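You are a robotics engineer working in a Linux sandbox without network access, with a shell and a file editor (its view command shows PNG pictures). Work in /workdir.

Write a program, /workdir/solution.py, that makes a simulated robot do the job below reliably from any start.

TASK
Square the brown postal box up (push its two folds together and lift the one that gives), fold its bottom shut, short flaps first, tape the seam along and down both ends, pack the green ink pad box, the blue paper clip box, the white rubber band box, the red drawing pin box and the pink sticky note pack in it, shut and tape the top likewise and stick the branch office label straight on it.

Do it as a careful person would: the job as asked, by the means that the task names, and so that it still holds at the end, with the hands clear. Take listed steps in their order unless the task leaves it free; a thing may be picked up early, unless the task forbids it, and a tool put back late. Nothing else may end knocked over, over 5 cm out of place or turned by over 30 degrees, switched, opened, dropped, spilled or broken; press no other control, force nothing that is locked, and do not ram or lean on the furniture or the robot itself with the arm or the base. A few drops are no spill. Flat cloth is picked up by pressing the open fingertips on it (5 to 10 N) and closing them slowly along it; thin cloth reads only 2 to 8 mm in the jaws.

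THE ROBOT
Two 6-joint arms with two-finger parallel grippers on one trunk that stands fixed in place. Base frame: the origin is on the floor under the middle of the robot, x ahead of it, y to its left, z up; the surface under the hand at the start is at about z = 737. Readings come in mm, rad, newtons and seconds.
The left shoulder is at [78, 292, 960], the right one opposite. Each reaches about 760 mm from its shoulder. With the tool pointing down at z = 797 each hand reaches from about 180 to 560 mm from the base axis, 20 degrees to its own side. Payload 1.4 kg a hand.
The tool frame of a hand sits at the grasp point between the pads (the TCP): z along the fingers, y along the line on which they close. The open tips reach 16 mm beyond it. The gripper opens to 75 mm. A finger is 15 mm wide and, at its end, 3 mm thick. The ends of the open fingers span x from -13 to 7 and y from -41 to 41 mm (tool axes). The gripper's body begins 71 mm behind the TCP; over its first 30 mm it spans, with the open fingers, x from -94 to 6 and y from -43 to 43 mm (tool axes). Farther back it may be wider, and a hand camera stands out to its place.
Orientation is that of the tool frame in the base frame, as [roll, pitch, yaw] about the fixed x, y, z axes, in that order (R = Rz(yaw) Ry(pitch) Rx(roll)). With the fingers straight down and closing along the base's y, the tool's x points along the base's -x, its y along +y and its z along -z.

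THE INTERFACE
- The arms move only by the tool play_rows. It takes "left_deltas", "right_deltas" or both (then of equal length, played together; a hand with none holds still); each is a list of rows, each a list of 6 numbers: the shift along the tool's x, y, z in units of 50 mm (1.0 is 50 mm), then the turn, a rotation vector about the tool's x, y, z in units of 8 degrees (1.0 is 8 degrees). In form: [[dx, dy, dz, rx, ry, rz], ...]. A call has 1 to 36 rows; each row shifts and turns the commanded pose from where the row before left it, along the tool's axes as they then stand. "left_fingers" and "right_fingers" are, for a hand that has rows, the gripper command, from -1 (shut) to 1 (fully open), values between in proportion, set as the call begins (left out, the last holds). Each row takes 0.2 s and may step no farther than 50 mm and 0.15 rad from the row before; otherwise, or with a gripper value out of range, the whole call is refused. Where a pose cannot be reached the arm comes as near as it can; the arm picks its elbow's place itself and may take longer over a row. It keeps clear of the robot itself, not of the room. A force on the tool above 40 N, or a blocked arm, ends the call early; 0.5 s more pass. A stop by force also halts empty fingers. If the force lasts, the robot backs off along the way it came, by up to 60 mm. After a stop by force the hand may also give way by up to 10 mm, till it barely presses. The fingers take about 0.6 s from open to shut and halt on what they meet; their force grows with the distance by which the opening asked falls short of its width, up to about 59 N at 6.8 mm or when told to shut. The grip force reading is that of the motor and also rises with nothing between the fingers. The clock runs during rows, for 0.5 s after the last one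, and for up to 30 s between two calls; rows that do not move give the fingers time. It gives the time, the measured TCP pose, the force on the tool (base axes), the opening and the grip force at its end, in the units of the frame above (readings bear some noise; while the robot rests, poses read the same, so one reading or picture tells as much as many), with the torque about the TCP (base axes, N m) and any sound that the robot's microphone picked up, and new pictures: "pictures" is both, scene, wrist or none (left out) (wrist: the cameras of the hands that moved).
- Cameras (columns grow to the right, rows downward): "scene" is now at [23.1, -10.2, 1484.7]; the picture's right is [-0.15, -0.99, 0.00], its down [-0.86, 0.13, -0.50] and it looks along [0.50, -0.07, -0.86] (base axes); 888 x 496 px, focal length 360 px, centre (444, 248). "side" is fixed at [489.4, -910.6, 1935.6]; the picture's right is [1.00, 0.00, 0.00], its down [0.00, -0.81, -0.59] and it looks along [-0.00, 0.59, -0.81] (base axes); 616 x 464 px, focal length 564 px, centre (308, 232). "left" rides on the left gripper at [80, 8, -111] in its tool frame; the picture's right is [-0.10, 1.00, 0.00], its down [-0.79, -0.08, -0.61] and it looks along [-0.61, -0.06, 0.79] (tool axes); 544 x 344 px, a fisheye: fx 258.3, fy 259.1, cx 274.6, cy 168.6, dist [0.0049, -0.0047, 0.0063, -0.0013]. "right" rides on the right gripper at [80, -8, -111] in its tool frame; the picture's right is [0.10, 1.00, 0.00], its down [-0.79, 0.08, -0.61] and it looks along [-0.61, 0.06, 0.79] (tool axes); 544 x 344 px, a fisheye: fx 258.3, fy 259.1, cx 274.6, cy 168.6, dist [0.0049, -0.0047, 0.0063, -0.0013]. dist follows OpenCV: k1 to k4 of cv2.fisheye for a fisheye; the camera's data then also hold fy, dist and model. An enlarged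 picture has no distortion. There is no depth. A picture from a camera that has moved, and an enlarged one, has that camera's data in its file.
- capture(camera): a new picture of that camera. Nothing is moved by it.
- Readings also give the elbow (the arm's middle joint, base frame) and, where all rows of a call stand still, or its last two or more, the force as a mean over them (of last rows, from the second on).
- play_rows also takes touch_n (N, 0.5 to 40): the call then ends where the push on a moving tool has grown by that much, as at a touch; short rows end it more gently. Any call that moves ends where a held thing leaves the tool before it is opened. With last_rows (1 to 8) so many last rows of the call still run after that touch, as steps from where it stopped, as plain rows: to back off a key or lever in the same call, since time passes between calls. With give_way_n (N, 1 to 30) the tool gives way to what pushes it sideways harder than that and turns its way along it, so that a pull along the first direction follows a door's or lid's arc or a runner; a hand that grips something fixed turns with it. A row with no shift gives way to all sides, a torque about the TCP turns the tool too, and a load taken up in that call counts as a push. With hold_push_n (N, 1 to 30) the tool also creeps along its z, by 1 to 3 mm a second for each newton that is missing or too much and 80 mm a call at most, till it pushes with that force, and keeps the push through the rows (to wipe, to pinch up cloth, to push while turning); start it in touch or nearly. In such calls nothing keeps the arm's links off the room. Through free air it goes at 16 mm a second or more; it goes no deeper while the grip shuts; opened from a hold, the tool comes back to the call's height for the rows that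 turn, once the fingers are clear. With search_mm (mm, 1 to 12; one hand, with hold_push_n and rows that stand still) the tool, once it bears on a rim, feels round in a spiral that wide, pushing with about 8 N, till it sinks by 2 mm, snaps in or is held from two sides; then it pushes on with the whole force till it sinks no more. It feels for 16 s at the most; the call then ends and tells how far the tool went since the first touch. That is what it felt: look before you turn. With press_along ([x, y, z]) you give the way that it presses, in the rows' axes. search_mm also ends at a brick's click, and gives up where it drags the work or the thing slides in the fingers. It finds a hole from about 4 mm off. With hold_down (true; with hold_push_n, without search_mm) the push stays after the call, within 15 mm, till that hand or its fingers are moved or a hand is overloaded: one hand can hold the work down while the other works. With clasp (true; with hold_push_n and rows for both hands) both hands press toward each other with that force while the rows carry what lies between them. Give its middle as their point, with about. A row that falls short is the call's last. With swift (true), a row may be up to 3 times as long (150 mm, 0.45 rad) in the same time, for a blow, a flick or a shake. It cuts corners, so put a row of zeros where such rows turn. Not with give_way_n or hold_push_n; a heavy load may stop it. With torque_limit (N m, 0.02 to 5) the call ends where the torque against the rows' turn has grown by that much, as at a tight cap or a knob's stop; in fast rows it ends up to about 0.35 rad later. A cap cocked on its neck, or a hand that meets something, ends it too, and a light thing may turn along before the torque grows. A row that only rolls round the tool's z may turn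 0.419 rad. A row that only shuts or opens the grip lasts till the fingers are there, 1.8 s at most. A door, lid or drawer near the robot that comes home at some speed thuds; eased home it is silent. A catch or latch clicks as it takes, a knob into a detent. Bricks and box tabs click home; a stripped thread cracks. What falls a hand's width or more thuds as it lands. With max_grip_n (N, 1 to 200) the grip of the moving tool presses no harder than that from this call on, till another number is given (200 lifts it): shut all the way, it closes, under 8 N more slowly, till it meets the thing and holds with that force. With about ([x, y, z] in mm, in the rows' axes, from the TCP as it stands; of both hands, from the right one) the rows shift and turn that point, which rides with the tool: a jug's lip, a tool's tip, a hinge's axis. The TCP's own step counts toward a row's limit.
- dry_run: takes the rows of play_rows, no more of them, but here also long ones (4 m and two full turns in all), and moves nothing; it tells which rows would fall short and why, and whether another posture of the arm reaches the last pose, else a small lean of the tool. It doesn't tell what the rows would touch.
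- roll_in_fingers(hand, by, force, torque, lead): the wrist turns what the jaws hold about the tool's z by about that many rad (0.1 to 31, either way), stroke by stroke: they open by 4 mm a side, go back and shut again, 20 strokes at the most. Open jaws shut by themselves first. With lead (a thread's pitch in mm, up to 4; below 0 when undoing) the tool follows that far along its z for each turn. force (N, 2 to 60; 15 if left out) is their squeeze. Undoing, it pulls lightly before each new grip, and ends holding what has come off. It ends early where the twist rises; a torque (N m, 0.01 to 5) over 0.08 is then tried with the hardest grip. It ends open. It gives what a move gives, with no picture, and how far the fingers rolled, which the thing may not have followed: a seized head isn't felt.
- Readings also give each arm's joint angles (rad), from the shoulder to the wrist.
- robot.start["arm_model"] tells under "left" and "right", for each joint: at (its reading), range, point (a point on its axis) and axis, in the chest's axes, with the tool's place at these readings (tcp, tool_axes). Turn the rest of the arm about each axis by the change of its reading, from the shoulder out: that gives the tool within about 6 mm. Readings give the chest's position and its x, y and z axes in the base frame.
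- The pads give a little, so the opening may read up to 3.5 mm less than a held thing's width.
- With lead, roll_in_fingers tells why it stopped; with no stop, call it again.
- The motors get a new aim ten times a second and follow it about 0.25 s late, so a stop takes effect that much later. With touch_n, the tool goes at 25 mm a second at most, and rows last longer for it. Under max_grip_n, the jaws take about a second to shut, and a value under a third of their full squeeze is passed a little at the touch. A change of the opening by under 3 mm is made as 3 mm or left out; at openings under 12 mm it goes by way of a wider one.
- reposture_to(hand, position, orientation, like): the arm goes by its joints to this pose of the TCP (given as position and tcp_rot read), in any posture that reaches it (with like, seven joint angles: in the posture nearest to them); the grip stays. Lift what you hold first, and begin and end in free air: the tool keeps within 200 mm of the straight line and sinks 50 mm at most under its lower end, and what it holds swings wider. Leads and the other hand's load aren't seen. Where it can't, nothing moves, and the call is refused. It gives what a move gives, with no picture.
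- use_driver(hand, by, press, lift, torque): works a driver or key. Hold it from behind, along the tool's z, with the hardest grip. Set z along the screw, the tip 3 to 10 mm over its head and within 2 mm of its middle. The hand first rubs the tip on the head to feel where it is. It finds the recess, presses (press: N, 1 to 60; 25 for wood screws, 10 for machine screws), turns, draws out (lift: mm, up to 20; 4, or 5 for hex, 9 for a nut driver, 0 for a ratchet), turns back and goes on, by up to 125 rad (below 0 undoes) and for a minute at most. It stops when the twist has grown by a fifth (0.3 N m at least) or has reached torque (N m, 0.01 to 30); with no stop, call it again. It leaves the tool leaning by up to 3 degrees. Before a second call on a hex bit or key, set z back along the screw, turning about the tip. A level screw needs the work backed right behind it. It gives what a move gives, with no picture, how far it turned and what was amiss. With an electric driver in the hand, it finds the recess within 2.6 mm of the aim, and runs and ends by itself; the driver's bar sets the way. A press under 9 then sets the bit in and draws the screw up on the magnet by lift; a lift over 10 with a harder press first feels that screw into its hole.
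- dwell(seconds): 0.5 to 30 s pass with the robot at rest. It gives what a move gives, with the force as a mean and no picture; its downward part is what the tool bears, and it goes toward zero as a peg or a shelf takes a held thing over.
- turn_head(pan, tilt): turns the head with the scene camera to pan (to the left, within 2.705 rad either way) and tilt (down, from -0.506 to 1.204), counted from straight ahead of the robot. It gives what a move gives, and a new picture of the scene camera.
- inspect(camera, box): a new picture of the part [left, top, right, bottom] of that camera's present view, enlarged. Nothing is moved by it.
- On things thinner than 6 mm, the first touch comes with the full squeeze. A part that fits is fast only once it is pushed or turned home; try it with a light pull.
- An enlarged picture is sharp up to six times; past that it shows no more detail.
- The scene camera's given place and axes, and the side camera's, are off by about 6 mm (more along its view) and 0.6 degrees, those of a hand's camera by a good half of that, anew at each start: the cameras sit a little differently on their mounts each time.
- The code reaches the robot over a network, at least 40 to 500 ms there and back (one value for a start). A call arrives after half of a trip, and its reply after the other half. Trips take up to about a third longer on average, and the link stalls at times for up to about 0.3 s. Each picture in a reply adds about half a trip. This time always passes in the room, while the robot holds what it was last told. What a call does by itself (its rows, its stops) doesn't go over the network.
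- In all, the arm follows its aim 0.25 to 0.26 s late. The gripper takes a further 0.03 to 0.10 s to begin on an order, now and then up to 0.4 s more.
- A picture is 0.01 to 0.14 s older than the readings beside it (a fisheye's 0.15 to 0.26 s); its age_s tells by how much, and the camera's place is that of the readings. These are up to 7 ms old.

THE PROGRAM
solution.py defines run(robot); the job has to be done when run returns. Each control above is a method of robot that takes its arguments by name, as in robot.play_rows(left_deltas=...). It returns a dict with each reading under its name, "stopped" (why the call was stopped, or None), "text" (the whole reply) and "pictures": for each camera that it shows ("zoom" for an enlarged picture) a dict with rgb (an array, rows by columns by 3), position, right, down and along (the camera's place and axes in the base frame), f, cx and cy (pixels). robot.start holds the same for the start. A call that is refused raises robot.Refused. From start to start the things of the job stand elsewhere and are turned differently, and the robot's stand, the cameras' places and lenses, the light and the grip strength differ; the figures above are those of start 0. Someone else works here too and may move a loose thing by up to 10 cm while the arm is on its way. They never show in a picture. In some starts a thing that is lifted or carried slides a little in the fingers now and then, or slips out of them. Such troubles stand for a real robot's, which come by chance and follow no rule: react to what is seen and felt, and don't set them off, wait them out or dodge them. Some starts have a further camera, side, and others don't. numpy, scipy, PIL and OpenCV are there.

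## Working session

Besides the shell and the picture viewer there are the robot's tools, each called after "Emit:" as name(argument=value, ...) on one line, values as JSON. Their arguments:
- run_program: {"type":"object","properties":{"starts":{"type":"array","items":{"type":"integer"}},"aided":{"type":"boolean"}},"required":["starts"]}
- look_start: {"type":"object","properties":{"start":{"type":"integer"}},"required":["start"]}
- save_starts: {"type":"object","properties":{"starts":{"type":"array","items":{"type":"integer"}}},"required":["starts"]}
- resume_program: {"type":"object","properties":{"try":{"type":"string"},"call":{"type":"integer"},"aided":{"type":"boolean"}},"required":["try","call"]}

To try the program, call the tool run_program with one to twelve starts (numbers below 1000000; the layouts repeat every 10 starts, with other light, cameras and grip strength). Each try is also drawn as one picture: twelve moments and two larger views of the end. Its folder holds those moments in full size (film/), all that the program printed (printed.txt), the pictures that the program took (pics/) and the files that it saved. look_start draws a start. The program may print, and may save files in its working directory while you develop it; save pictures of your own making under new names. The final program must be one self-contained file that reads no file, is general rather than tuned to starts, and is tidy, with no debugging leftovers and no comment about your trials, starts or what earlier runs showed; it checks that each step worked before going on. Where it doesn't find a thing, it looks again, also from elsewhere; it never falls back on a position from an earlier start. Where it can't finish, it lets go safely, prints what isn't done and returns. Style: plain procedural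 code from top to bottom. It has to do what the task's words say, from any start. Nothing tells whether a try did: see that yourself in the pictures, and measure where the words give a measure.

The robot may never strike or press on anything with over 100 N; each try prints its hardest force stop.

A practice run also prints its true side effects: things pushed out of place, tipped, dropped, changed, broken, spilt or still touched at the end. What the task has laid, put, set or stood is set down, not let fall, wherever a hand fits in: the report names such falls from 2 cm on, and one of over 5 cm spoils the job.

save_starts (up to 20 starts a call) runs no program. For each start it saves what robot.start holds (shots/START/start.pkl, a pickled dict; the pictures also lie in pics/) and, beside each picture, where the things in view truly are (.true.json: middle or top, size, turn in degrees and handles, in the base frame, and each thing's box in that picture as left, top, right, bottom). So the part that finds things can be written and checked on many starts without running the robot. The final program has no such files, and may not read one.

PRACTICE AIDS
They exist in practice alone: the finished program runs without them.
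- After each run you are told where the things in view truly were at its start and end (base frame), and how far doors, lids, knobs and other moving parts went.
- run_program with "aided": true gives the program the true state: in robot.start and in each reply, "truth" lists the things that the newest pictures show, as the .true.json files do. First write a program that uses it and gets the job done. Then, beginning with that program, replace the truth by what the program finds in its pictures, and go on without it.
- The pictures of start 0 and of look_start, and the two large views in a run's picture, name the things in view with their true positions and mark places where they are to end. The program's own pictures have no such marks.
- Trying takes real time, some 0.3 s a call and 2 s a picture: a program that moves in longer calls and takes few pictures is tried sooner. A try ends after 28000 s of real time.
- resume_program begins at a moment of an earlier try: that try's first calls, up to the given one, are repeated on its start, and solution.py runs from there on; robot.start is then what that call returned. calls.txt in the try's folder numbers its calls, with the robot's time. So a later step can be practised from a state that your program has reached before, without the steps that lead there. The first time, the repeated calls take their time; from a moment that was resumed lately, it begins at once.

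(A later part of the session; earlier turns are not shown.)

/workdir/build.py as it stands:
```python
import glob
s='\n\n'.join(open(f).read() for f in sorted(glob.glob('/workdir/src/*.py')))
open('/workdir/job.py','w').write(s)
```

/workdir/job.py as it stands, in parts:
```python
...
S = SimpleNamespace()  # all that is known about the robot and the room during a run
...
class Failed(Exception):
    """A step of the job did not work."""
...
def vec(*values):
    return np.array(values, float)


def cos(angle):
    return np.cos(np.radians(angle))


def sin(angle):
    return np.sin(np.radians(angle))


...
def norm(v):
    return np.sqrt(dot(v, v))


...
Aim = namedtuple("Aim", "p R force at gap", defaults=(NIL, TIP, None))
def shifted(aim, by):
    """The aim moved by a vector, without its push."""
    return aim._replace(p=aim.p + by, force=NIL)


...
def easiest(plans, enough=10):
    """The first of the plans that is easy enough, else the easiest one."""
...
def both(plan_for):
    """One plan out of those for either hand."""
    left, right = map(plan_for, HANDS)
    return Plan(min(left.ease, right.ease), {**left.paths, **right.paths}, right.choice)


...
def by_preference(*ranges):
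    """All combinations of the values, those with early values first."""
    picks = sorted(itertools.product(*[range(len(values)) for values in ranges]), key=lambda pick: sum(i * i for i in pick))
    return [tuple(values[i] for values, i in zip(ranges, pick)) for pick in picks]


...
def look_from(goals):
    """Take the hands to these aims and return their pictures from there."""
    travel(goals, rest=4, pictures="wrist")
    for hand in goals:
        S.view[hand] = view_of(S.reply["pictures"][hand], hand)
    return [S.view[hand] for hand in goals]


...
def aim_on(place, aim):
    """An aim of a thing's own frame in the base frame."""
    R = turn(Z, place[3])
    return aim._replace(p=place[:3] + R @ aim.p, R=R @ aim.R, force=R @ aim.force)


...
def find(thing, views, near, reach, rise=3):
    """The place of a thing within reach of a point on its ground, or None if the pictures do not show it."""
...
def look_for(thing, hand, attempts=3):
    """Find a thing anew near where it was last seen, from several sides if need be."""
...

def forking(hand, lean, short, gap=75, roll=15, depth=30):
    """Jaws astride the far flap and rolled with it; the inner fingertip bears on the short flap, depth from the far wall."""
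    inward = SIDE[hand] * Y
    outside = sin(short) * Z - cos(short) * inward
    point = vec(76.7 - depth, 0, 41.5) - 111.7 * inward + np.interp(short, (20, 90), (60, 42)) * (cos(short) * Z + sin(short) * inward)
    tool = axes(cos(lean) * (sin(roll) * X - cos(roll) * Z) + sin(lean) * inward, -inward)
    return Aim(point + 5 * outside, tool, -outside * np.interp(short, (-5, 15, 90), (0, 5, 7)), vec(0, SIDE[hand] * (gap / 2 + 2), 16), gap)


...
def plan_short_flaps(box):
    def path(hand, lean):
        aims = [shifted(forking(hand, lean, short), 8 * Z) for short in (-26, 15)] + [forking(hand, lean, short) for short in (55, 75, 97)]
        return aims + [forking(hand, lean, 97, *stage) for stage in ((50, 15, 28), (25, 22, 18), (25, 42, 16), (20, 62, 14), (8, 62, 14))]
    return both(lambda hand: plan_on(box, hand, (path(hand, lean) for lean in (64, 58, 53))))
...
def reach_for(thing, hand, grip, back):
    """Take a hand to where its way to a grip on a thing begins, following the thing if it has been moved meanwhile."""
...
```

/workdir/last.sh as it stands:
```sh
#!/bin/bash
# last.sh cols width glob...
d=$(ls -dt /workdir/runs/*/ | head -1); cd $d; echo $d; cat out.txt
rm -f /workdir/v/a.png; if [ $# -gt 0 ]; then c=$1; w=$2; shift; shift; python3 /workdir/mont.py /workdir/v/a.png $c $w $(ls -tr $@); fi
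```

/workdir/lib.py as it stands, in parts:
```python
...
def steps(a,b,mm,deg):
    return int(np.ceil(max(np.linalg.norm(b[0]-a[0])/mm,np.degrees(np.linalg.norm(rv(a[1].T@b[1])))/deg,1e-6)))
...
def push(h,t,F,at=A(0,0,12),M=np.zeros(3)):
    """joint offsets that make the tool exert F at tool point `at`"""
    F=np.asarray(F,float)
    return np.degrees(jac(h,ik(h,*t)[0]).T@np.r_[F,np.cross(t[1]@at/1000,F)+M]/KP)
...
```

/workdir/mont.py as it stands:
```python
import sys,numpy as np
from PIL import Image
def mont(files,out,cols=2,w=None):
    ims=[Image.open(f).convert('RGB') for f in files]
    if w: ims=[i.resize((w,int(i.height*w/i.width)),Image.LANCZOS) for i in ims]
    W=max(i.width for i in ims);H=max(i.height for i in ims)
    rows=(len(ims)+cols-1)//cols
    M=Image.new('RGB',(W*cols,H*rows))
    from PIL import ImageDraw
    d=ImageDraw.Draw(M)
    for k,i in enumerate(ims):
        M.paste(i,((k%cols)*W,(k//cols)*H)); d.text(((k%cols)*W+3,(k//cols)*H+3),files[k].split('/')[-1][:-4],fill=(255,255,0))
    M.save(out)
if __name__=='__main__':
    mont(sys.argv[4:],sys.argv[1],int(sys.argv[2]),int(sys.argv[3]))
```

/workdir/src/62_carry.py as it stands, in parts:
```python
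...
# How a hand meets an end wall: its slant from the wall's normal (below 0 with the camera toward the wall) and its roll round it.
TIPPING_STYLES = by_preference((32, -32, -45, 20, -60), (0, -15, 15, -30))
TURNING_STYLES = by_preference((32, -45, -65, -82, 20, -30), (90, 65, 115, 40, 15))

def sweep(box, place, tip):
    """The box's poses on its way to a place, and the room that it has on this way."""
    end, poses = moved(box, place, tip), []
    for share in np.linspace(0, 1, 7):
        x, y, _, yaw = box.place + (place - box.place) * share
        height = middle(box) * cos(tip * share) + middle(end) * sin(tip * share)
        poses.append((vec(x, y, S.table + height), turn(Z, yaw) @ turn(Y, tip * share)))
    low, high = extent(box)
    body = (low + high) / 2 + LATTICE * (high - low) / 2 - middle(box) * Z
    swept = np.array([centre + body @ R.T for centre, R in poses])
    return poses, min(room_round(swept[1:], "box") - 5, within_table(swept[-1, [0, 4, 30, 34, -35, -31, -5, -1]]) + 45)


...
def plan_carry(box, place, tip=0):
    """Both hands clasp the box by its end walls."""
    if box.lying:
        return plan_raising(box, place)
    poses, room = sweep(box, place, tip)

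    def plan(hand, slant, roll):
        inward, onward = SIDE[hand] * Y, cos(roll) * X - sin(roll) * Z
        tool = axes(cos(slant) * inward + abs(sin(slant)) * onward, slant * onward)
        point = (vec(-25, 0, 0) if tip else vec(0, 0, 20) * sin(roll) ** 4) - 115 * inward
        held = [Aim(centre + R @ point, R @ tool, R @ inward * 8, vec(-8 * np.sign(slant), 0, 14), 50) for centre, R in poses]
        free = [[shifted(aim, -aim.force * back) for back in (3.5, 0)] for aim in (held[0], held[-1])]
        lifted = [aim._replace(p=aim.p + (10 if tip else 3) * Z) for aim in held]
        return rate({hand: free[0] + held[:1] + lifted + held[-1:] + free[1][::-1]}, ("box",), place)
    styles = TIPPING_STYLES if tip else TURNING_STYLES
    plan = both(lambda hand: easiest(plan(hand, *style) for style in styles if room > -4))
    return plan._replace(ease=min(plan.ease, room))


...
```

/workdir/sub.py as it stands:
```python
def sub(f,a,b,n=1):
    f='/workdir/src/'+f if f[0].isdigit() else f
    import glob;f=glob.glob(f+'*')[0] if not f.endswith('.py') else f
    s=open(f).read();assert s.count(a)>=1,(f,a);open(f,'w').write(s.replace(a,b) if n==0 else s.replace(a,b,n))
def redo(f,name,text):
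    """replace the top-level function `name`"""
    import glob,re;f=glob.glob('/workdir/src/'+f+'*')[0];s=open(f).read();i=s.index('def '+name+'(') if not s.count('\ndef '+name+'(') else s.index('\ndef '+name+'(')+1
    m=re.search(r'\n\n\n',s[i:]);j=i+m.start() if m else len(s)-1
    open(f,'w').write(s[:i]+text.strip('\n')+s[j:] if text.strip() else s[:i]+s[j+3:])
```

Emit:
resume_program(try="051_start6", call=106, aided=true)

```text
start 6: the program ran to its end; ended at 413 s after 73 calls; force stops 0; side effects: none; picture: runs/054_start6/film.png
truly, at the start (base frame, mm): brown postal box middle [453.0, 29.0, 744.0], turned -87.0 degrees; green ink pad box middle [482.0, 236.0, 761.0], turned 87.0 degrees; brown postal box inside top [413.0, 27.0, 820.0], turned -87.0 degrees; blue paper clip box middle [592.0, 231.0, 763.0], turned 87.0 degrees; white rubber band box middle [418.0, 329.0, 765.0], turned 87.0 degrees; red drawing pin box middle [600.0, 320.0, 764.0], turned 87.0 degrees; pink sticky note pack middle [512.0, 324.0, 766.0], turned 87.0 degrees; branch office label middle [492.0, -503.0, 817.0], turned -90.0 degrees; brown postal box back bottom flap middle [377.0, -125.0, 753.0], turned to 0.0 degrees (shut 90.0, open 0.0); brown postal box right bottom flap middle [383.0, -160.0, 746.0], turned to -0.0 degrees (shut 90.0, open 0.0); goods board middle [506.0, 280.0, 746.0], turned 87.0 degrees; brown postal box front bottom flap middle [369.0, 25.0, 744.0], turned to 0.0 degrees (shut 90.0, open 0.0); brown postal box left bottom flap middle [371.0, 60.0, 750.0], turned to 0.0 degrees (shut 90.0, open 0.0); brown postal box back wall middle [461.0, -120.0, 753.0], turned to 178.0 degrees (shut 90.0, open 0.0); brown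 postal box right wall middle [463.0, -156.0, 746.0], turned to 2.0 degrees (shut 90.0, open 0.0); brown postal box left wall middle [451.0, 64.0, 750.0], turned to 2.0 degrees (shut 90.0, open 0.0)
truly, at the end (base frame, mm): brown postal box middle [369.0, 12.0, 863.0], turned -83.0 degrees; green ink pad box middle [482.0, 236.0, 761.0], turned 87.0 degrees; brown postal box inside top [445.0, 22.0, 903.0], turned -83.0 degrees; blue paper clip box middle [592.0, 231.0, 763.0], turned 87.0 degrees; white rubber band box middle [418.0, 329.0, 765.0], turned 87.0 degrees; red drawing pin box middle [600.0, 320.0, 764.0], turned 87.0 degrees; pink sticky note pack middle [512.0, 324.0, 766.0], turned 87.0 degrees; branch office label middle [492.0, -503.0, 817.0], turned -90.0 degrees; brown postal box right wall middle [459.0, -89.0, 863.0], turned to 89.9 degrees (shut 90.0, open 0.0); brown postal box left wall middle [432.0, 133.0, 863.0], turned to 89.9 degrees (shut 90.0, open 0.0); brown postal box right bottom flap middle [454.0, -52.0, 907.0], turned to 86.9 degrees (shut 90.0, open 0.0); brown postal box left bottom flap middle [436.0, 95.0, 907.0], turned to 86.9 degrees (shut 90.0, open 0.0); brown postal box right top flap middle [459.0, -89.0, 783.0], turned to 1.2 degrees (shut 90.0, open 0.0); brown postal box left top flap middle [432.0, 132.0, 783.0], turned to 1.3 degrees (shut 90.0, open 0.0); brown postal box front bottom flap middle [398.0, 16.0, 933.0], turned to 50.0 degrees (shut 90.0, open 0.0); brown postal box back bottom flap middle [494.0, 28.0, 935.0], turned to 47.3 degrees (shut 90.0, open 0.0)
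truly, parts that move: brown postal box back bottom flap turns from 90 (shut) to 0 (open) degrees: 0 at the start, 0 to 48.3 on the way, 47.3 at the end; brown postal box right bottom flap turns from 90 (shut) to 0 (open) degrees: -0 at the start, -0 to 87.3 on the way, 86.9 at the end; brown postal box front bottom flap turns from 90 (shut) to 0 (open) degrees: 0 at the start, 0 to 52.3 on the way, 50 at the end; brown postal box left bottom flap turns from 90 (shut) to 0 (open) degrees: 0 at the start, 0 to 87 on the way, 86.9 at the end; brown postal box back wall turns from 90 (shut) to 0 (open) degrees: 178 at the start, 89.9 to 178 on the way, 90 at the end; brown postal box right wall turns from 90 (shut) to 0 (open) degrees: 2 at the start, 2 to 90.1 on the way, 89.9 at the end; brown postal box left wall turns from 90 (shut) to 0 (open) degrees: 2 at the start, 2 to 90.1 on the way, 89.9 at the end; brown postal box left top flap turns from 90 (shut) to 0 (open) degrees: 0 at the start, 0 to 6.2 on the way, 1.3 at the end
```

```bash
cd /workdir && ./last.sh 4 380 '[0-9]*.png' | grep -v "box \["
```

```text
/workdir/runs/054_start6/
resumed /workdir/runs/051_start6/state_06_107_t235.1.pkl
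== 6 t call 106 t 235.1
STYLE 32 90 20 ease 22.0
   span 230.9 [[-7, 0], [-16, 0], [-27, -5], [-38, -18]]
STYLE 32 90 0 ease 22.0
   span 230.9 [[-4, -2], [-16, -6], [-27, -10], [-34, -18]]
STYLE 32 20 10 ease -7.0
   span 234.5 [[-4, 0], [-12, -1], [-32, -20], [-56, -50]]
STYLE -32 20 10 ease 1.0
   span 227.8 [[0, 1], [0, 0], [-14, -12], [-29, -26]]
STYLE -15 60 10 ease 3.0
   span 229.0 [[0, 1], [0, 1], [-12, 0], [-38, -54]]
STYLE -60 40 10 ease 12.0
   span 228.1 [[-9, -6], [-23, -24], [-43, -42], [-61, -58]]
STYLE -82 40 10 ease 4.0
   span 228.0 [[-7, -14], [-28, -29], [-41, -51], [-55, -68]]
== end call 179 t 412.6
```

View /workdir/v/a.png

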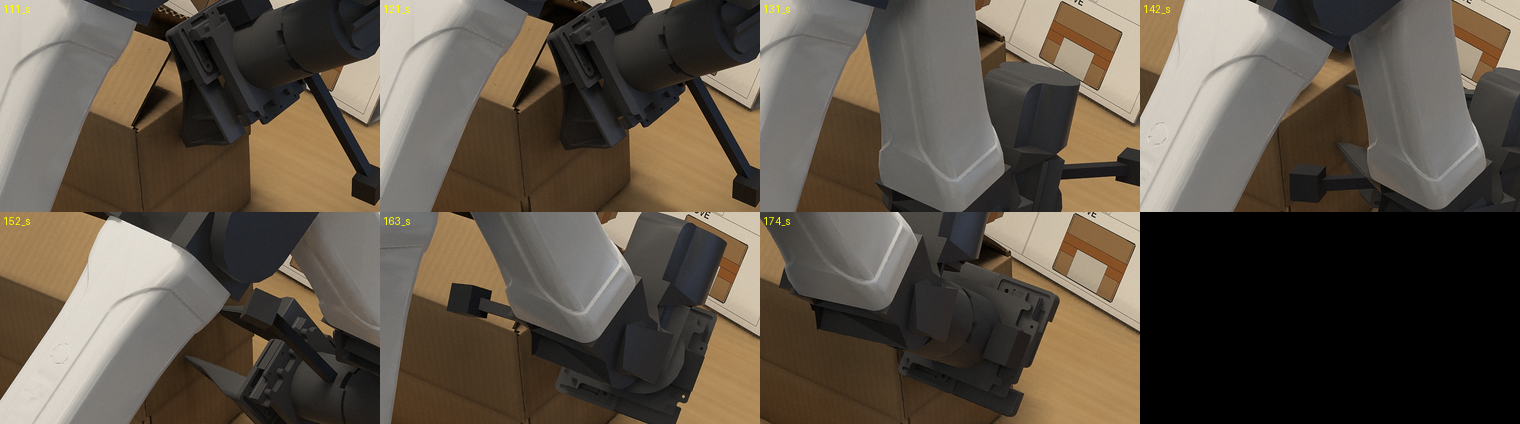

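```bash
cd /workdir
python3 - <<'EOF'
from sub import *
s=open('src/62_carry.py').read()
a=s.index('TIPPING_STYLES =');b=s.index('def sweep')
s=s[:a]+'''# Only the fingers' very tips grip the card, so they must stand nearly square to it; their flanks can merely push.
GRIPPING_STYLES = by_preference((-28, 20, -14, 8), (0, 25, -20, 50, 75, -45, 100, 130))
PUSHING_STYLES = by_preference((20, -45, -65, -82, 32, -28), (90, 65, 115, 40))


'''+s[b:]
open('src/62_carry.py','w').write(s)
sub('62','''    styles = TIPPING_STYLES if tip else TURNING_STYLES
    plan = both(lambda hand: easiest(plan(hand, *style) for style in styles if room > -4))''','''    styles = {"left": GRIPPING_STYLES, "right": GRIPPING_STYLES if tip else PUSHING_STYLES}
    plan = both(lambda hand: easiest(plan(hand, *style) for style in styles[hand] if room > -4))''')
sub('62','''(vec(-25, 0, 0) if tip else vec(0, 0, 20) * sin(roll) ** 4) - 115''','''(vec(-25, 0, 0) if tip else vec(0, 0, 8)) - 115''')
sub('62','''        held = [Aim(centre + R @ point, R @ tool, R @ inward * 8, vec(-8 * np.sign(slant), 0, 14), 50) for centre, R in poses]''','''        at, opening = vec(-8 * np.sign(slant), 0, 14), min(70, 44 / abs(cos(roll)))
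        held = [Aim(centre + R @ point, R @ tool, R @ inward * 8, at, opening) for centre, R in poses]''')
sub('64',"for short in (55, 75, 97)]","for short in (55, 75, 90)]")
sub('64',"[forking(hand, lean, 97, *stage) for stage in ((50, 15, 28), (25, 22, 18), (25, 42, 16), (20, 62, 14), (8, 62, 14))]","[forking(hand, lean, *stage) for stage in FORKING]")
sub('64',"def forking(","FORKING = ((90, 50, 15, 28), (92, 25, 22, 18), (97, 25, 42, 16), (97, 20, 62, 14), (97, 8, 62, 14))\n\n\ndef forking(")
EOF
python3 build.py; cat > mocks.sh <<'EOF'
#!/bin/bash
cd /workdir; echo ${@:-0 1 2 3 4 5 6 7 8 9} | tr ' ' '\n' | OMP_NUM_THREADS=1 OPENBLAS_NUM_THREADS=1 xargs -P2 -I{} sh -c 'python3 mock.py $V {} > /tmp/mock_{}.txt 2>&1'
for n in ${@:-0 1 2 3 4 5 6 7 8 9}; do grep -v ' pack .*} $' /tmp/mock_$n.txt; done
EOF
chmod +x mocks.sh; time ./mocks.sh; cat src/70_tape.py
```

```text
L 0 [417. -60. 736.  -9.]
  1 square_up [ -2 -15   0] 0s {'arms': -25, 'r:tape g': -5} 
  2 stand_up [-56 -32   1] 1s {'arms': -14} 
  6 turn_for_taping [-56 -32   1] 2s  FAILED the arms have no room or reach @place_for ease -5
  sim 156s calls 58 cpu 6s
L 1 [568. 119. 744.  25.]
  1 square_up [-32  68   0] 0s  FAILED the arms have no room or reach @approach ease -6
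  sim 3s calls 1 cpu 0s
L 2 [469. 143. 748.  14.]
  1 square_up [  4 -15   0] 0s {'arms': -4, 'l:pink s': 2, 'r:tape g': -7} 
  5 fold_flaps [-73 -18   3] 1s {'lq5': 1, 'lq6': -8} 
  6 turn_for_taping [ 19 -78  42] 3s {'lq3': 3} 
  7 turn_gun_aside [ 19 -78  42] 1s {'lq3': 3} 
  8 tape_seam [ 19 -78  42] 6s {'lq3': 3, 'arms': 3} 
  9 turn_back [15 45  3] 4s {'lq3': 3, 'rreach': 2, 'lq6': 2} 
  19 crease_short_flap [ 0  0 -9] 0s {'l:box': 1} 
  20 fold_flaps [ 0  0 -9] 1s {'lq6': -45} 
  21 turn_for_taping [ 0  0 -9] 3s  FAILED the arms have no room or reach @place_for ease -12
  sim 554s calls 207 cpu 31s
Traceback (most recent call last):
  File "/workdir/mock.py", line 48, in <module>
    setup(n);M.rows=M.calls=0;print('L',n,S.home.round());t0=time.time()
    ~~~~~^^^
  File "/workdir/mock.py", line 37, in setup
    T=truth(n);vars(S).clear();S.table=T['goods board']['centre'][2]-4;S.place={};L=LAY[n];M.was={h:75 for h in HANDS}
                                       ~^^^^^^^^^^^^^^^
KeyError: 'goods board'
L 4 [556. 168. 730.  10.]
  1 square_up [  3 -15   0] 0s {'rreach': 3} 
  2 stand_up [  3 -15   0] 1s  FAILED the arms have no room or reach @place_for ease -10
  sim 35s calls 13 cpu 1s
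L 5 [402.  53. 732.   7.]
  1 square_up [  2 -15   0] 0s {'arms': -23, 'r:tape g': -7} 
  2 stand_up [-74  -9 -11] 2s {'arms': -11} 
  4 crease_short_flap [-74  -9 -11] 0s {'l:box': 1} 
  5 fold_flaps [-74  -9 -11] 2s {'lq6': -31, 'lq5': -3} 
  6 turn_for_taping [-74  -9 -11] 2s  FAILED the arms have no room or reach @place_for ease -12
  sim 155s calls 58 cpu 6s
L 6 [457. -46. 742.   3.]
  1 square_up [ 0 -7  0] 0s {'r:tape g': 0} 
  3 crease_short_flap [-2 40  3] 0s {'r:box': 1} 
  17 set_for_folding [0 0 3] 4s {'l:box': -18, 'lq6': 0} 
  18 crease_short_flap [0 0 3] 0s {'r:box': 1} 
  21 turn_for_taping [  4 -80  42] 3s {'lq4': 0} 
  24 turn_for_labelling [  2 -40  15] 5s {'r:tape g': 0, 'lq4': 0} 
  sim 678s calls 246 cpu 40s
L 7 [441. -59. 731. -15.]
  1 square_up [ -4 -14   0] 0s {'arms': -28, 'r:tape g': 0} 
  2 stand_up [-72  19   7] 3s {'arms': -35} 
  5 fold_flaps [-72  19   7] 2s {'lq5': 3} 
  6 turn_for_taping [10 39 59] 4s {'rq6': 2} 
  8 tape_seam [10 39 59] 5s {'arms': 3, 'r:robot': 1} 
  11 stand_upright [-62  58  19] 3s {'arms': 1} 
  18 crease_short_flap [-62  58  19] 0s {'arms': 0} 
  20 fold_flaps [-62  58  19] 1s {'lq4': -1} 
  21 turn_for_taping [-62  58  19] 2s  FAILED the arms have no room or reach @place_for ease -9
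  sim 556s calls 202 cpu 37s
L 8 [458. -89. 734. -21.]
  1 square_up [ -5 -14   0] 0s {'l:white ': 0, 'r:tape g': 0} 
  3 crease_short_flap [-47  18  22] 0s {'r:box': 1} 
  8 tape_seam [-9 46 64] 4s {'arms': 3} 
  11 stand_upright [-41 102  34] 3s {'arms': -12} 
  20 fold_flaps [-41 102  34] 2s {'lq4': -4} 
  21 turn_for_taping [-41 102  34] 2s  FAILED the arms have no room or reach @place_for ease -6
  sim 541s calls 202 cpu 33s
L 9 [ 481. -118.  739.   -4.]
  1 square_up [ -1 -15   0] 0s {'arms': -4, 'r:tape g': -5} 
  11 stand_upright [-19  82   2] 2s  FAILED the arms have no room or reach @place_for ease -8
  sim 299s calls 102 cpu 21s
# ---------------------------------------------------------------- taping

ROLLER = vec(141.5, -50.5, 29)
GUN_BALLS = np.array([(x, -17.7, 29, 20) for x in (-140, -110, -80, -45)] + [(122, -38, 29, 28)]
                     + [(36.5 + x, 8.5 + y, 29, 30) for x in (-20, 20) for y in (-20, 20)])
# The gun lies with its handle toward the robot and can only be taken with the camera over the handle.
# The wrist reaches round both ends of the box only with the camera toward the roller, so the gun is turned first.
PLAIN_GRIP = Aim(vec(-52, -17.7, 26), pointing(0, 75), NIL, NIL, 60)
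WORKING_GRIP = Aim(vec(-52, -17.7, 26), pointing(0, 80, 180), NIL, NIL, 60)


def gun_load(grip):
    return Load(4.3, (vec(8, -5, 29) - grip.p) @ grip.R, np.c_[(GUN_BALLS[:, :3] - grip.p) @ grip.R, GUN_BALLS[:, 3]])


def rolling(along, height, lean, force=NIL):
    """The gun's roller over the seam, from the middle of the box's top; the handle leans forward."""
    gun = axes(-X, -cos(lean) * Z - sin(lean) * Y)
    return Aim(vec(0, along, height), gun @ WORKING_GRIP.R, force, (ROLLER - WORKING_GRIP.p) @ WORKING_GRIP.R, 0)


PRESS, TAB = 4.5, 60
FIRST_END = [rolling(-160, -TAB, 0), rolling(-126, -TAB, 0), rolling(-125.5, -TAB, 0, PRESS * Y), rolling(-125.5, -8, 5, PRESS * Y)]
FIRST_HALF = [rolling(-126, -6, 5), rolling(-123, 10, 8), rolling(-108, 14, 10), rolling(-106, 12, 10, -PRESS * Z), rolling(10, 12, 5, -PRESS * Z)]
SECOND_HALF = [FIRST_HALF[-1], rolling(106, 12, 30, -PRESS * Z)]
SECOND_END = [rolling(108, 14, 40), rolling(123, 10, 52), rolling(127, -6, 55), rolling(125.5, -8, 55, -PRESS * Y), rolling(125.5, -TAB, 55, -PRESS * Y)]
CUTTING = [rolling(130, -TAB, 30, -PRESS * Y), rolling(135, -TAB, 30), rolling(185, 20 - TAB, 30)]


def plan_taping(box):
    """The gun's stroke; the left hand first holds both flaps shut, then steadies the box from beside the seam."""
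    top = box.place + vec(0, 0, middle(box) + 47.3, 0)

    def plan(stroke, holds):
        alone = rate(paths_on(top, {"right": stroke}), ("box", GUN.name), load=gun_load(WORKING_GRIP))
        if alone.ease < -4:
            return alone
        return easiest(rate(paths_on(top, {"left": [hold] * len(stroke), "right": stroke}), ("box", GUN.name), load=gun_load(WORKING_GRIP)) for hold in holds)

    first = plan(FIRST_END + FIRST_HALF, (Aim(vec(0, 78, 4), pointing(heading, dip), -21 * Z, TIP, 75)
                                          for heading, dip in by_preference((-95, -110, -80), (45, 35, 55))))
    second = plan(SECOND_HALF + SECOND_END + CUTTING, (Aim(vec(60, along, 4), pointing(heading, dip), -18 * Z, TIP, 0)
                                                       for along, heading, dip in by_preference((20, -20), (-150, -130, -170, -115), (35, 45, 25))))
    return Plan(min(first.ease, second.ease), {}, (first.paths, second.paths))


def over(aim, height=60):
    return shifted(aim, height * Z)


def gun_rest():
    """A place near its own at which the gun lies turned for the working grip, out of the box's way."""
    home = S.gun_home

    def plan(x, y, spin):
        place = home + vec(0, 0, 0, spin)
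        place[:3] += spot_on(home, PLAIN_GRIP.p + vec(x, y, 0)) - spot_on(place, PLAIN_GRIP.p)
        balls = spot_on(place, GUN_BALLS[:, :3])
        room = min(min(room_round(ball, GUN.name) - radius for ball, radius in zip(balls, GUN_BALLS[:, 3])) - 6, within_table(balls[3:]) + 30)
        if room > -4:
            grips = [aim_on(place, grip) for grip in (PLAIN_GRIP, WORKING_GRIP)]
            room = min(room, rate({"right": grips + [over(grip) for grip in grips]}, (GUN.name, "table")).ease, 10)
        return Plan(room + norm(balls - S.home[:3]).min() / 40 - 5, {}, place)
    return feasible(easiest((plan(*choice) for choice in itertools.product(range(-100, 161, 20), range(-140, 41, 20), range(40, 111, 10))), np.inf)).choice


def reach_for(thing, hand, grip, back):
    """Take a hand to where its way to a grip on a thing begins, following the thing if it has been moved meanwhile."""
    look_for(thing, hand)
    for _ in range(4):
        expected = S.place[thing.name]
        place = find(thing, look_from({hand: aim_on(expected, shifted(grip, back))}), expected[:3], 130)
        if place is not None and norm((place - expected) * (1, 1, 0, 1)) < 8:
            return aim_on((place + expected) / 2, grip)
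        look_for(thing, hand)
    raise Failed(f"the {thing.name} does not stay in its place")


def take_gun(grip):
    aim = reach_for(GUN, "right", grip, 70 * Z)
    move({"right": [over(aim, 30), aim]}, mm=15)
    settle("right")
    fingers("right", 0, max_grip_n=200)
    print("   gun gap", gap("right"))  # DEV
    if not 16 < gap("right") < 27:
        move({"right": [aim, over(aim)]})
        raise Failed("the fingers missed the tape gun's handle")
    S.arm["right"].load = gun_load(grip)
    del S.solids[GUN.name]


def put_gun(place, grip):
    aim = opened(aim_on(place, grip), 0)
    move({"right": [over(aim, 12), aim]}, mm=8)
    S.arm["right"].load = None
    note(GUN, place)
    move({"right": [aim, opened(aim, grip.gap)]}, rest=2)
    move({"right": [over(S.arm["right"].aim)]})


def turn_gun(place):
    """Lift the gun over its neighbours and lay it down at a place near by."""
    take_gun(PLAIN_GRIP)
    move({"right": [over(S.arm["right"].aim, 15)]}, mm=8)
    move({"right": [over(opened(aim_on(place, PLAIN_GRIP), 0), 15)]}, mm=12, deg=5)
    put_gun(place, PLAIN_GRIP)


def tape_seam():
    take_gun(WORKING_GRIP)
    move({"right": [over(S.arm["right"].aim, 90)]}, mm=15)
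    first, second = feasible(plan_taping(S.box)).choice
    travel({"right": first["right"][0], "left": over(first["left"][0], 70)}, pace=0.7)
    move({"left": [shifted(first["left"][0], 30 * Z), first["left"][0]]}, mm=8)
    trace("held")  # DEV
    move({"right": first["right"], "left": resisting(first["left"][0], first["right"])}, mm=7, deg=4)
    trace("half")  # DEV
    move({"left": [over(first["left"][0], 0), over(first["left"][0], 40)]})
    travel({"left": over(second["left"][0], 30)}, rest=0)
    move({"left": [over(second["left"][0], 0), second["left"][0]]}, mm=10)
    move({"right": second["right"], "left": resisting(second["left"][0], second["right"])}, mm=7, deg=4)
    trace("taped")  # DEV
    note_box(angles=90 * (WALLS + FLAPS))
    move({"left": [over(second["left"][0], 0), over(second["left"][0], 40)]})
    travel({"left": resting("left")})
    travel({"right": over(opened(aim_on(S.place[GUN.name], WORKING_GRIP), 0), 90)}, pace=0.7)
    put_gun(S.place[GUN.name], WORKING_GRIP)


def resting(hand):
    pose = posture(hand, vec(5, -10, 110, 55, 90, 0))
    return Aim(pose.p, pose.R, at=NIL)
real	1m31.429s
user	2m55.739s
sys	0m2.544s
```

```bash
cd /workdir && cat > exp.py <<'EOF'
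from dev import *
def setup(steps):
    return steps[:12]
EOF
```

```text
(no output)
```

Emit:
resume_program(try="051_start6", call=106, aided=true)

```text
start 6: the program ran to its end; ended at 347 s after 35 calls; force stops 0; side effects: none; picture: runs/055_start6/film.png
truly, at the start (base frame, mm): brown postal box middle [453.0, 29.0, 744.0], turned -87.0 degrees; green ink pad box middle [482.0, 236.0, 761.0], turned 87.0 degrees; brown postal box inside top [413.0, 27.0, 820.0], turned -87.0 degrees; blue paper clip box middle [592.0, 231.0, 763.0], turned 87.0 degrees; white rubber band box middle [418.0, 329.0, 765.0], turned 87.0 degrees; red drawing pin box middle [600.0, 320.0, 764.0], turned 87.0 degrees; pink sticky note pack middle [512.0, 324.0, 766.0], turned 87.0 degrees; branch office label middle [492.0, -503.0, 817.0], turned -90.0 degrees; brown postal box back bottom flap middle [377.0, -125.0, 753.0], turned to 0.0 degrees (shut 90.0, open 0.0); brown postal box right bottom flap middle [383.0, -160.0, 746.0], turned to -0.0 degrees (shut 90.0, open 0.0); goods board middle [506.0, 280.0, 746.0], turned 87.0 degrees; brown postal box front bottom flap middle [369.0, 25.0, 744.0], turned to 0.0 degrees (shut 90.0, open 0.0); brown postal box left bottom flap middle [371.0, 60.0, 750.0], turned to 0.0 degrees (shut 90.0, open 0.0); brown postal box back wall middle [461.0, -120.0, 753.0], turned to 178.0 degrees (shut 90.0, open 0.0); brown postal box right wall middle [463.0, -156.0, 746.0], turned to 2.0 degrees (shut 90.0, open 0.0); brown postal box left wall middle [451.0, 64.0, 750.0], turned to 2.0 degrees (shut 90.0, open 0.0)
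truly, at the end (base frame, mm): brown postal box middle [418.0, -153.0, 863.0], turned -32.0 degrees; green ink pad box middle [482.0, 236.0, 761.0], turned 87.0 degrees; brown postal box inside top [459.0, -87.0, 903.0], turned -32.0 degrees; blue paper clip box middle [592.0, 231.0, 763.0], turned 87.0 degrees; white rubber band box middle [418.0, 329.0, 765.0], turned 87.0 degrees; red drawing pin box middle [600.0, 320.0, 764.0], turned 87.0 degrees; pink sticky note pack middle [512.0, 324.0, 766.0], turned 87.0 degrees; branch office label middle [492.0, -503.0, 817.0], turned -90.0 degrees; brown postal box left wall middle [364.0, -28.0, 863.0], turned to 90.1 degrees (shut 90.0, open 0.0); brown postal box left top flap middle [364.0, -28.0, 783.0], turned to 0.0 degrees (shut 90.0, open 0.0); brown postal box left bottom flap middle [396.0, -48.0, 907.0], turned to 86.9 degrees (shut 90.0, open 0.0); brown postal box back wall middle [499.0, -22.0, 863.0], turned to 89.9 degrees (shut 90.0, open 0.0); red tape gun middle [386.0, -431.0, 771.0], turned 43.0 degrees; brown postal box back bottom flap middle [484.0, -46.0, 934.0], turned to 48.3 degrees (shut 90.0, open 0.0); brown postal box front bottom flap middle [434.0, -127.0, 933.0], turned to 51.3 degrees (shut 90.0, open 0.0); brown postal box back top flap middle [499.0, -22.0, 779.0], turned to -0.0 degrees (shut 90.0, open 0.0)
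truly, parts that move: brown postal box back bottom flap turns from 90 (shut) to 0 (open) degrees: 0 at the start, 0 to 48.3 on the way, 48.3 at the end; brown postal box right bottom flap turns from 90 (shut) to 0 (open) degrees: -0 at the start, -0 to 87.3 on the way, 87.2 at the end; brown postal box front bottom flap turns from 90 (shut) to 0 (open) degrees: 0 at the start, 0 to 52.3 on the way, 51.3 at the end; brown postal box left bottom flap turns from 90 (shut) to 0 (open) degrees: 0 at the start, 0 to 87 on the way, 86.9 at the end; brown postal box back wall turns from 90 (shut) to 0 (open) degrees: 178 at the start, 89.9 to 178 on the way, 89.9 at the end; brown postal box right wall turns from 90 (shut) to 0 (open) degrees: 2 at the start, 2 to 90.1 on the way, 90.1 at the end; brown postal box left wall turns from 90 (shut) to 0 (open) degrees: 2 at the start, 2 to 90.1 on the way, 90.1 at the end; brown postal box left top flap turns from 90 (shut) to 0 (open) degrees: 0 at the start, 0 to 0 on the way, 0 at the end
```

```bash
cd /workdir && ./last.sh 4 380 '[0-9]*.png'
```

```text
/workdir/runs/055_start6/
resumed /workdir/runs/051_start6/state_06_107_t235.1.pkl
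== 6 turning it for the tape gun call 106 t 235.1
   box [433   0   8  90  52  52  90  90] moved [-1 -6  1] q 0.30 108    true [2.7 1.3 2.5] yaw+0.1 w=90 bb=48 fb=52 lb=87 rb=87
   box [431   0   9  90  52  52  90  90] moved [-2  0  0] q 0.20 110    true [5.  0.9 2.5] yaw+0.0 w=90 bb=48 fb=52 lb=87 rb=87
   span 229.0 [(array([-0.8, -0.8, -3.2]), array([ 0.9, -7.4,  0.2])), (array([-1.8,  0.1, -3.8]), array([-2.2,  7. ,  1.8]))]
   span 226.7 [(array([-0.4, -3. ,  2.9]), array([ 6.6, -3.8, -0.7])), (array([-0.9,  2.4, -3.7]), array([-8.5,  2.2,  1.9]))]
113 carried [ 0.  -4.6  5.9] yaw+1.5 w=90 bb=48 fb=51 lb=86 rb=87 | l[ 0 -3  3]F[ 7 -4 -1] r[-1  2 -4]F[-9  2  2]
== 7 turning the tape gun call 114 t 258.5
   find tape  [ 442.  -337.3  739.2    3.4] m 0.64 q 0.31
   find tape  [ 444.6 -337.2  737.1    1.9] m 0.50 q 0.35
   gun gap 21.8
== 8 taping the bottom call 127 t 283.9
   find tape  [ 379.7 -431.5  740.2   43.4] m 0.74 q 0.27
   find tape  [ 379.5 -431.7  740.5   43.4] m 0.73 q 0.27
   find tape  [ 379.8 -431.5  740.    43.4] m 0.73 q 0.27
   find tape  [ 379.8 -431.5  740.1   43.4] m 0.73 q 0.27
   find tape  [ 379.8 -431.5  740.    43.4] m 0.73 q 0.28
141 346.7   File "/workdir/job.py", line 1564, in tape_seam
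    take_gun(WORKING_GRIP)
    ~~~~~~~~^^^^^^^^^^^^^^
  File "/workdir/job.py", line 1534, in take_gun
    aim = reach_for(GUN, "right", grip, 70 * Z)
  File "/workdir/job.py", line 1530, in reach_for
    raise Failed(f"the {thing.name} does not stay in its place")
job.Failed: the tape gun does not stay in its place
```

View /workdir/v/a.png

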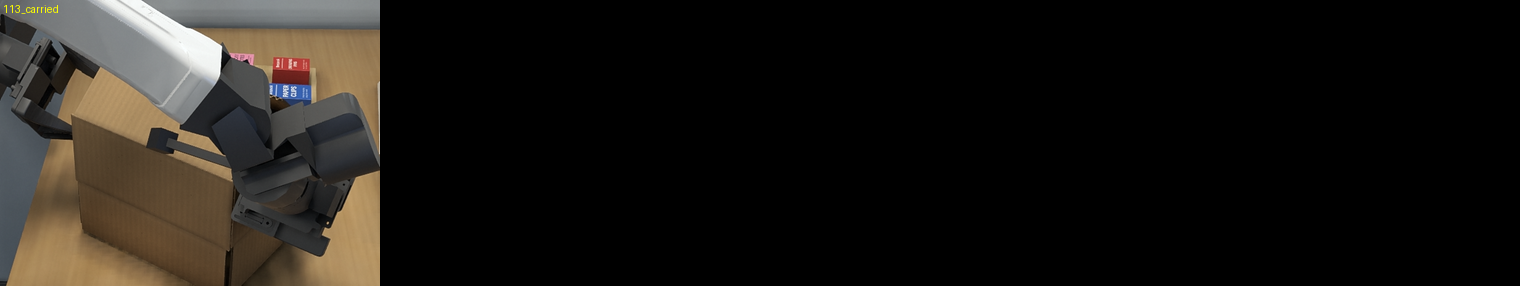

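```bash
cd /workdir && python3 - <<'EOF'
from sub import *
redo('70','reach_for','''def reach_for(thing, hand, grip, back):
    """Take a hand to where its way to a grip on a thing begins, following the thing if it has been moved meanwhile."""
    expected = np.inf
    for _ in range(4):
        look_for(thing, hand)
        confirmed, expected = norm(S.place[thing.name] - expected) < 5, S.place[thing.name]
        place = find(thing, look_from({hand: aim_on(expected, shifted(grip, back))}), expected[:3], 130)
        if confirmed or place is not None and norm(place - expected) < 8:
            return aim_on(expected, grip)
    raise Failed(f"the {thing.name} does not stay in its place")
''')
EOF
python3 build.py
```

```text
(no output)
```

Emit:
resume_program(try="055_start6", call=127, aided=true)

```text
start 6: the program ran to its end; ended at 497 s after 64 calls; force stops 0; side effects: none; picture: runs/056_start6/film.png
truly, at the start (base frame, mm): brown postal box middle [453.0, 29.0, 744.0], turned -87.0 degrees; green ink pad box middle [482.0, 236.0, 761.0], turned 87.0 degrees; brown postal box inside top [413.0, 27.0, 820.0], turned -87.0 degrees; blue paper clip box middle [592.0, 231.0, 763.0], turned 87.0 degrees; white rubber band box middle [418.0, 329.0, 765.0], turned 87.0 degrees; red drawing pin box middle [600.0, 320.0, 764.0], turned 87.0 degrees; pink sticky note pack middle [512.0, 324.0, 766.0], turned 87.0 degrees; branch office label middle [492.0, -503.0, 817.0], turned -90.0 degrees; brown postal box back bottom flap middle [377.0, -125.0, 753.0], turned to 0.0 degrees (shut 90.0, open 0.0); brown postal box right bottom flap middle [383.0, -160.0, 746.0], turned to -0.0 degrees (shut 90.0, open 0.0); goods board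 middle [506.0, 280.0, 746.0], turned 87.0 degrees; brown postal box front bottom flap middle [369.0, 25.0, 744.0], turned to 0.0 degrees (shut 90.0, open 0.0); brown postal box left bottom flap middle [371.0, 60.0, 750.0], turned to 0.0 degrees (shut 90.0, open 0.0); brown postal box back wall middle [461.0, -120.0, 753.0], turned to 178.0 degrees (shut 90.0, open 0.0); brown postal box right wall middle [463.0, -156.0, 746.0], turned to 2.0 degrees (shut 90.0, open 0.0); brown postal box left wall middle [451.0, 64.0, 750.0], turned to 2.0 degrees (shut 90.0, open 0.0)
truly, at the end (base frame, mm): brown postal box middle [391.0, -1.0, 863.0], turned -96.0 degrees; green ink pad box middle [482.0, 236.0, 761.0], turned 87.0 degrees; brown postal box inside top [467.0, -9.0, 903.0], turned -96.0 degrees; blue paper clip box middle [592.0, 231.0, 763.0], turned 87.0 degrees; white rubber band box middle [418.0, 329.0, 765.0], turned 87.0 degrees; red drawing pin box middle [600.0, 320.0, 764.0], turned 87.0 degrees; pink sticky note pack middle [512.0, 324.0, 766.0], turned 87.0 degrees; branch office label middle [492.0, -503.0, 817.0], turned -90.0 degrees; brown postal box left bottom flap middle [475.0, 64.0, 905.0], turned to 89.9 degrees (shut 90.0, open 0.0); brown postal box front bottom flap middle [429.0, -5.0, 909.0], turned to 90.2 degrees (shut 90.0, open 0.0); brown postal box right bottom flap middle [460.0, -82.0, 905.0], turned to 89.9 degrees (shut 90.0, open 0.0); brown postal box left wall middle [479.0, 102.0, 863.0], turned to 90.1 degrees (shut 90.0, open 0.0); brown postal box back bottom flap middle [506.0, -13.0, 909.0], turned to 90.3 degrees (shut 90.0, open 0.0); brown postal box right wall middle [456.0, -120.0, 863.0], turned to 90.1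 degrees (shut 90.0, open 0.0); brown postal box back wall middle [544.0, -17.0, 863.0], turned to 89.9 degrees (shut 90.0, open 0.0); brown postal box left top flap middle [479.0, 102.0, 783.0], turned to 0.0 degrees (shut 90.0, open 0.0)
truly, parts that move: brown postal box back bottom flap turns from 90 (shut) to 0 (open) degrees: 0 at the start, 0 to 90.3 on the way, 90.3 at the end; brown postal box right bottom flap turns from 90 (shut) to 0 (open) degrees: -0 at the start, -0 to 90 on the way, 89.9 at the end; brown postal box front bottom flap turns from 90 (shut) to 0 (open) degrees: 0 at the start, 0 to 90.3 on the way, 90.2 at the end; brown postal box left bottom flap turns from 90 (shut) to 0 (open) degrees: 0 at the start, 0 to 90 on the way, 89.9 at the end; brown postal box back wall turns from 90 (shut) to 0 (open) degrees: 178 at the start, 89.9 to 178 on the way, 89.9 at the end; brown postal box right wall turns from 90 (shut) to 0 (open) degrees: 2 at the start, 2 to 90.1 on the way, 90.1 at the end; brown postal box left wall turns from 90 (shut) to 0 (open) degrees: 2 at the start, 2 to 90.1 on the way, 90.1 at the end; brown postal box left top flap turns from 90 (shut) to 0 (open) degrees: 0 at the start, 0 to 0 on the way, 0 at the end
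```

```bash
cd /workdir && ./last.sh 4 380 '[0-9]*.png'
```

```text
/workdir/runs/056_start6/
resumed /workdir/runs/055_start6/state_08_127_t283.9.pkl
== 8 taping the bottom call 127 t 283.9
   find tape  [ 379.5 -431.6  740.4   43.4] m 0.74 q 0.28
   find tape  [ 379.6 -431.6  740.5   43.4] m 0.73 q 0.27
   gun gap 21.8
142 held [ 0.3 -5.1  2.8] yaw+1.2 w=90 bb=90 fb=90 lb=90 rb=90 | l[-5  2 -4]F[  1  -1 -23]
145 half [ 0.3 -5.1  2.8] yaw+1.2 w=90 bb=90 fb=90 lb=90 rb=90 | l[-5  2 -4]F[  1   0 -22] r[ 5 -2  0]F[-1 -1 -3]
151 taped [ 2.  -5.1  2.9] yaw+1.1 w=90 bb=90 fb=90 lb=90 rb=90 | l[-11  -8   3]F[  1   1 -20]
== 9 turning the box back call 159 t 386.9
   box [457 -88  58  90  90  90  90  90] moved [ 2 -2  1] q 0.25 162    true [ 2.9 -2.4  2.5] yaw+0.4 w=90 bb=90 fb=90 lb=90 rb=90
   box [457 -89  58  90  90  90  90  90] moved [ 0 -2  1] q 0.31 164    true [ 4.4 -1.5  2.5] yaw-0.2 w=90 bb=90 fb=90 lb=90 rb=90
   span 228.8 [(array([-0.3, -0.1, -0.2]), array([ 7.1, -4.1, -1. ])), (array([-0.5,  1.9, -4.4]), array([-7.2,  3.4,  1. ]))]
   span 227.1 [(array([ 5. , -1.4,  1.3]), array([-2.7, -5.9,  0.5])), (array([-1.7,  2.3, -0.7]), array([ 3.5,  8.7, -1. ]))]
167 carried [11.9  1.7  5.3] yaw+0.4 TILT2 w=90 bb=90 fb=90 rb=90 | l[ 5 -1  1]F[-3 -6  1] r[-2  2 -1]F[ 4  9 -1]
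== 10 laying it over call 168 t 416.6
   box [461 -45  -5  90  90  90  90  90] moved [8 0 1] q 0.22 170    true [1.9 0.  2.5] yaw+0.1 w=90 bb=90 fb=90 lb=90 rb=90
   box [458 -46  -5  90  90  90  90  90] moved [-2  0  0] q 0.31 173    true [4.1 0.7 2.5] yaw-0.1 w=90 bb=90 fb=90 lb=90 rb=90
   span 227.8 [(array([-0.6, -1.1, -1.7]), array([-0.5, -7.7,  0.5])), (array([-4. ,  1.4, -0.3]), array([0.7, 7.6, 0.7]))]
   span 226.1 [(array([ 4.3, -2.6, -0.6]), array([-1.3, -6.3,  0.2])), (array([3.4, 1.6, 7.7]), array([-2.9,  5.7,  0.4]))]
176 carried [42.2  1.5 45.9] yaw-0.1 w=90 fb=90 lb=89 rb=89 | l[ 4 -3 -1]F[-1 -6  0] r[3 2 8]F[-3  6  0]
== 11 standing it upright call 177 t 448.0
   box [506 -15  -6  90   0   0   0   0] moved [80 -9 -1] q 0.08 179    true [42.2  1.9 45.9] yaw-0.2 w=90 bb=90 fb=90 lb=89 rb=89
   box [505  -9  -6  90   0   0   0   0] moved [80 -2  0] q 0.09 181    true [42.2  1.9 45.9] yaw-0.2 w=90 bb=90 fb=90 lb=89 rb=89
   box [505 -16  -6  90   0   0   0   0] moved [ 80 -10   0] q 0.13 183    true [-38.1   3.7  45.5] yaw-0.4 w=90 bb=90 fb=90 lb=89 rb=89
   box [505  -6  -6  90   0   0   0   0] moved [ 0 10 -1] q 0.06 185    true [-38.1   3.7  45.5] yaw-0.4 w=90 bb=90 fb=90 lb=89 rb=89
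   box [505 -11  -7  90   0   0   0   0] moved [ 0  5 -2] q 0.10 187    true [-38.1   3.6  45.5] yaw-0.4 w=90 bb=90 fb=90 lb=89 rb=89
   box [505 -12  -7  90   0   0   0   0] moved [ 0  5 -1] q 0.08 189    true [-38.1   3.7  45.5] yaw-0.4 w=90 bb=90 fb=90 lb=89 rb=89
   box [505 -18  -7  90   0   0   0   0] moved [ 0 -1 -1] q 0.08 191    true [-38.    3.6  45.5] yaw-0.4 w=90 bb=90 fb=90 lb=89 rb=89
191 496.7   File "/workdir/job.py", line 1724, in stand_upright
    raise_box(place_for(places(facing()), 90, plan_all_packing))
    ~~~~~~~~~^^^^^^^^^^^^^^^^^^^^^^^^^^^^^^^^^^^^^^^^^^^^^^^^^^^
  File "/workdir/job.py", line 1296, in raise_box
    paths = approach(lambda: plan_raising(S.box, place))
  File "/workdir/job.py", line 1064, in approach
    look_at_box(leeway)
    ~~~~~~~~~~~^^^^^^^^
  File "/workdir/job.py", line 997, in look_at_box
    raise Failed("the postal box was not found as it should stand")
job.Failed: the postal box was not found as it should stand

heard [(143, 'rip, rip, rip'), (144, 'rip'), (149, 'rip, rip, rip, rip'), (150, 'snap')]
```

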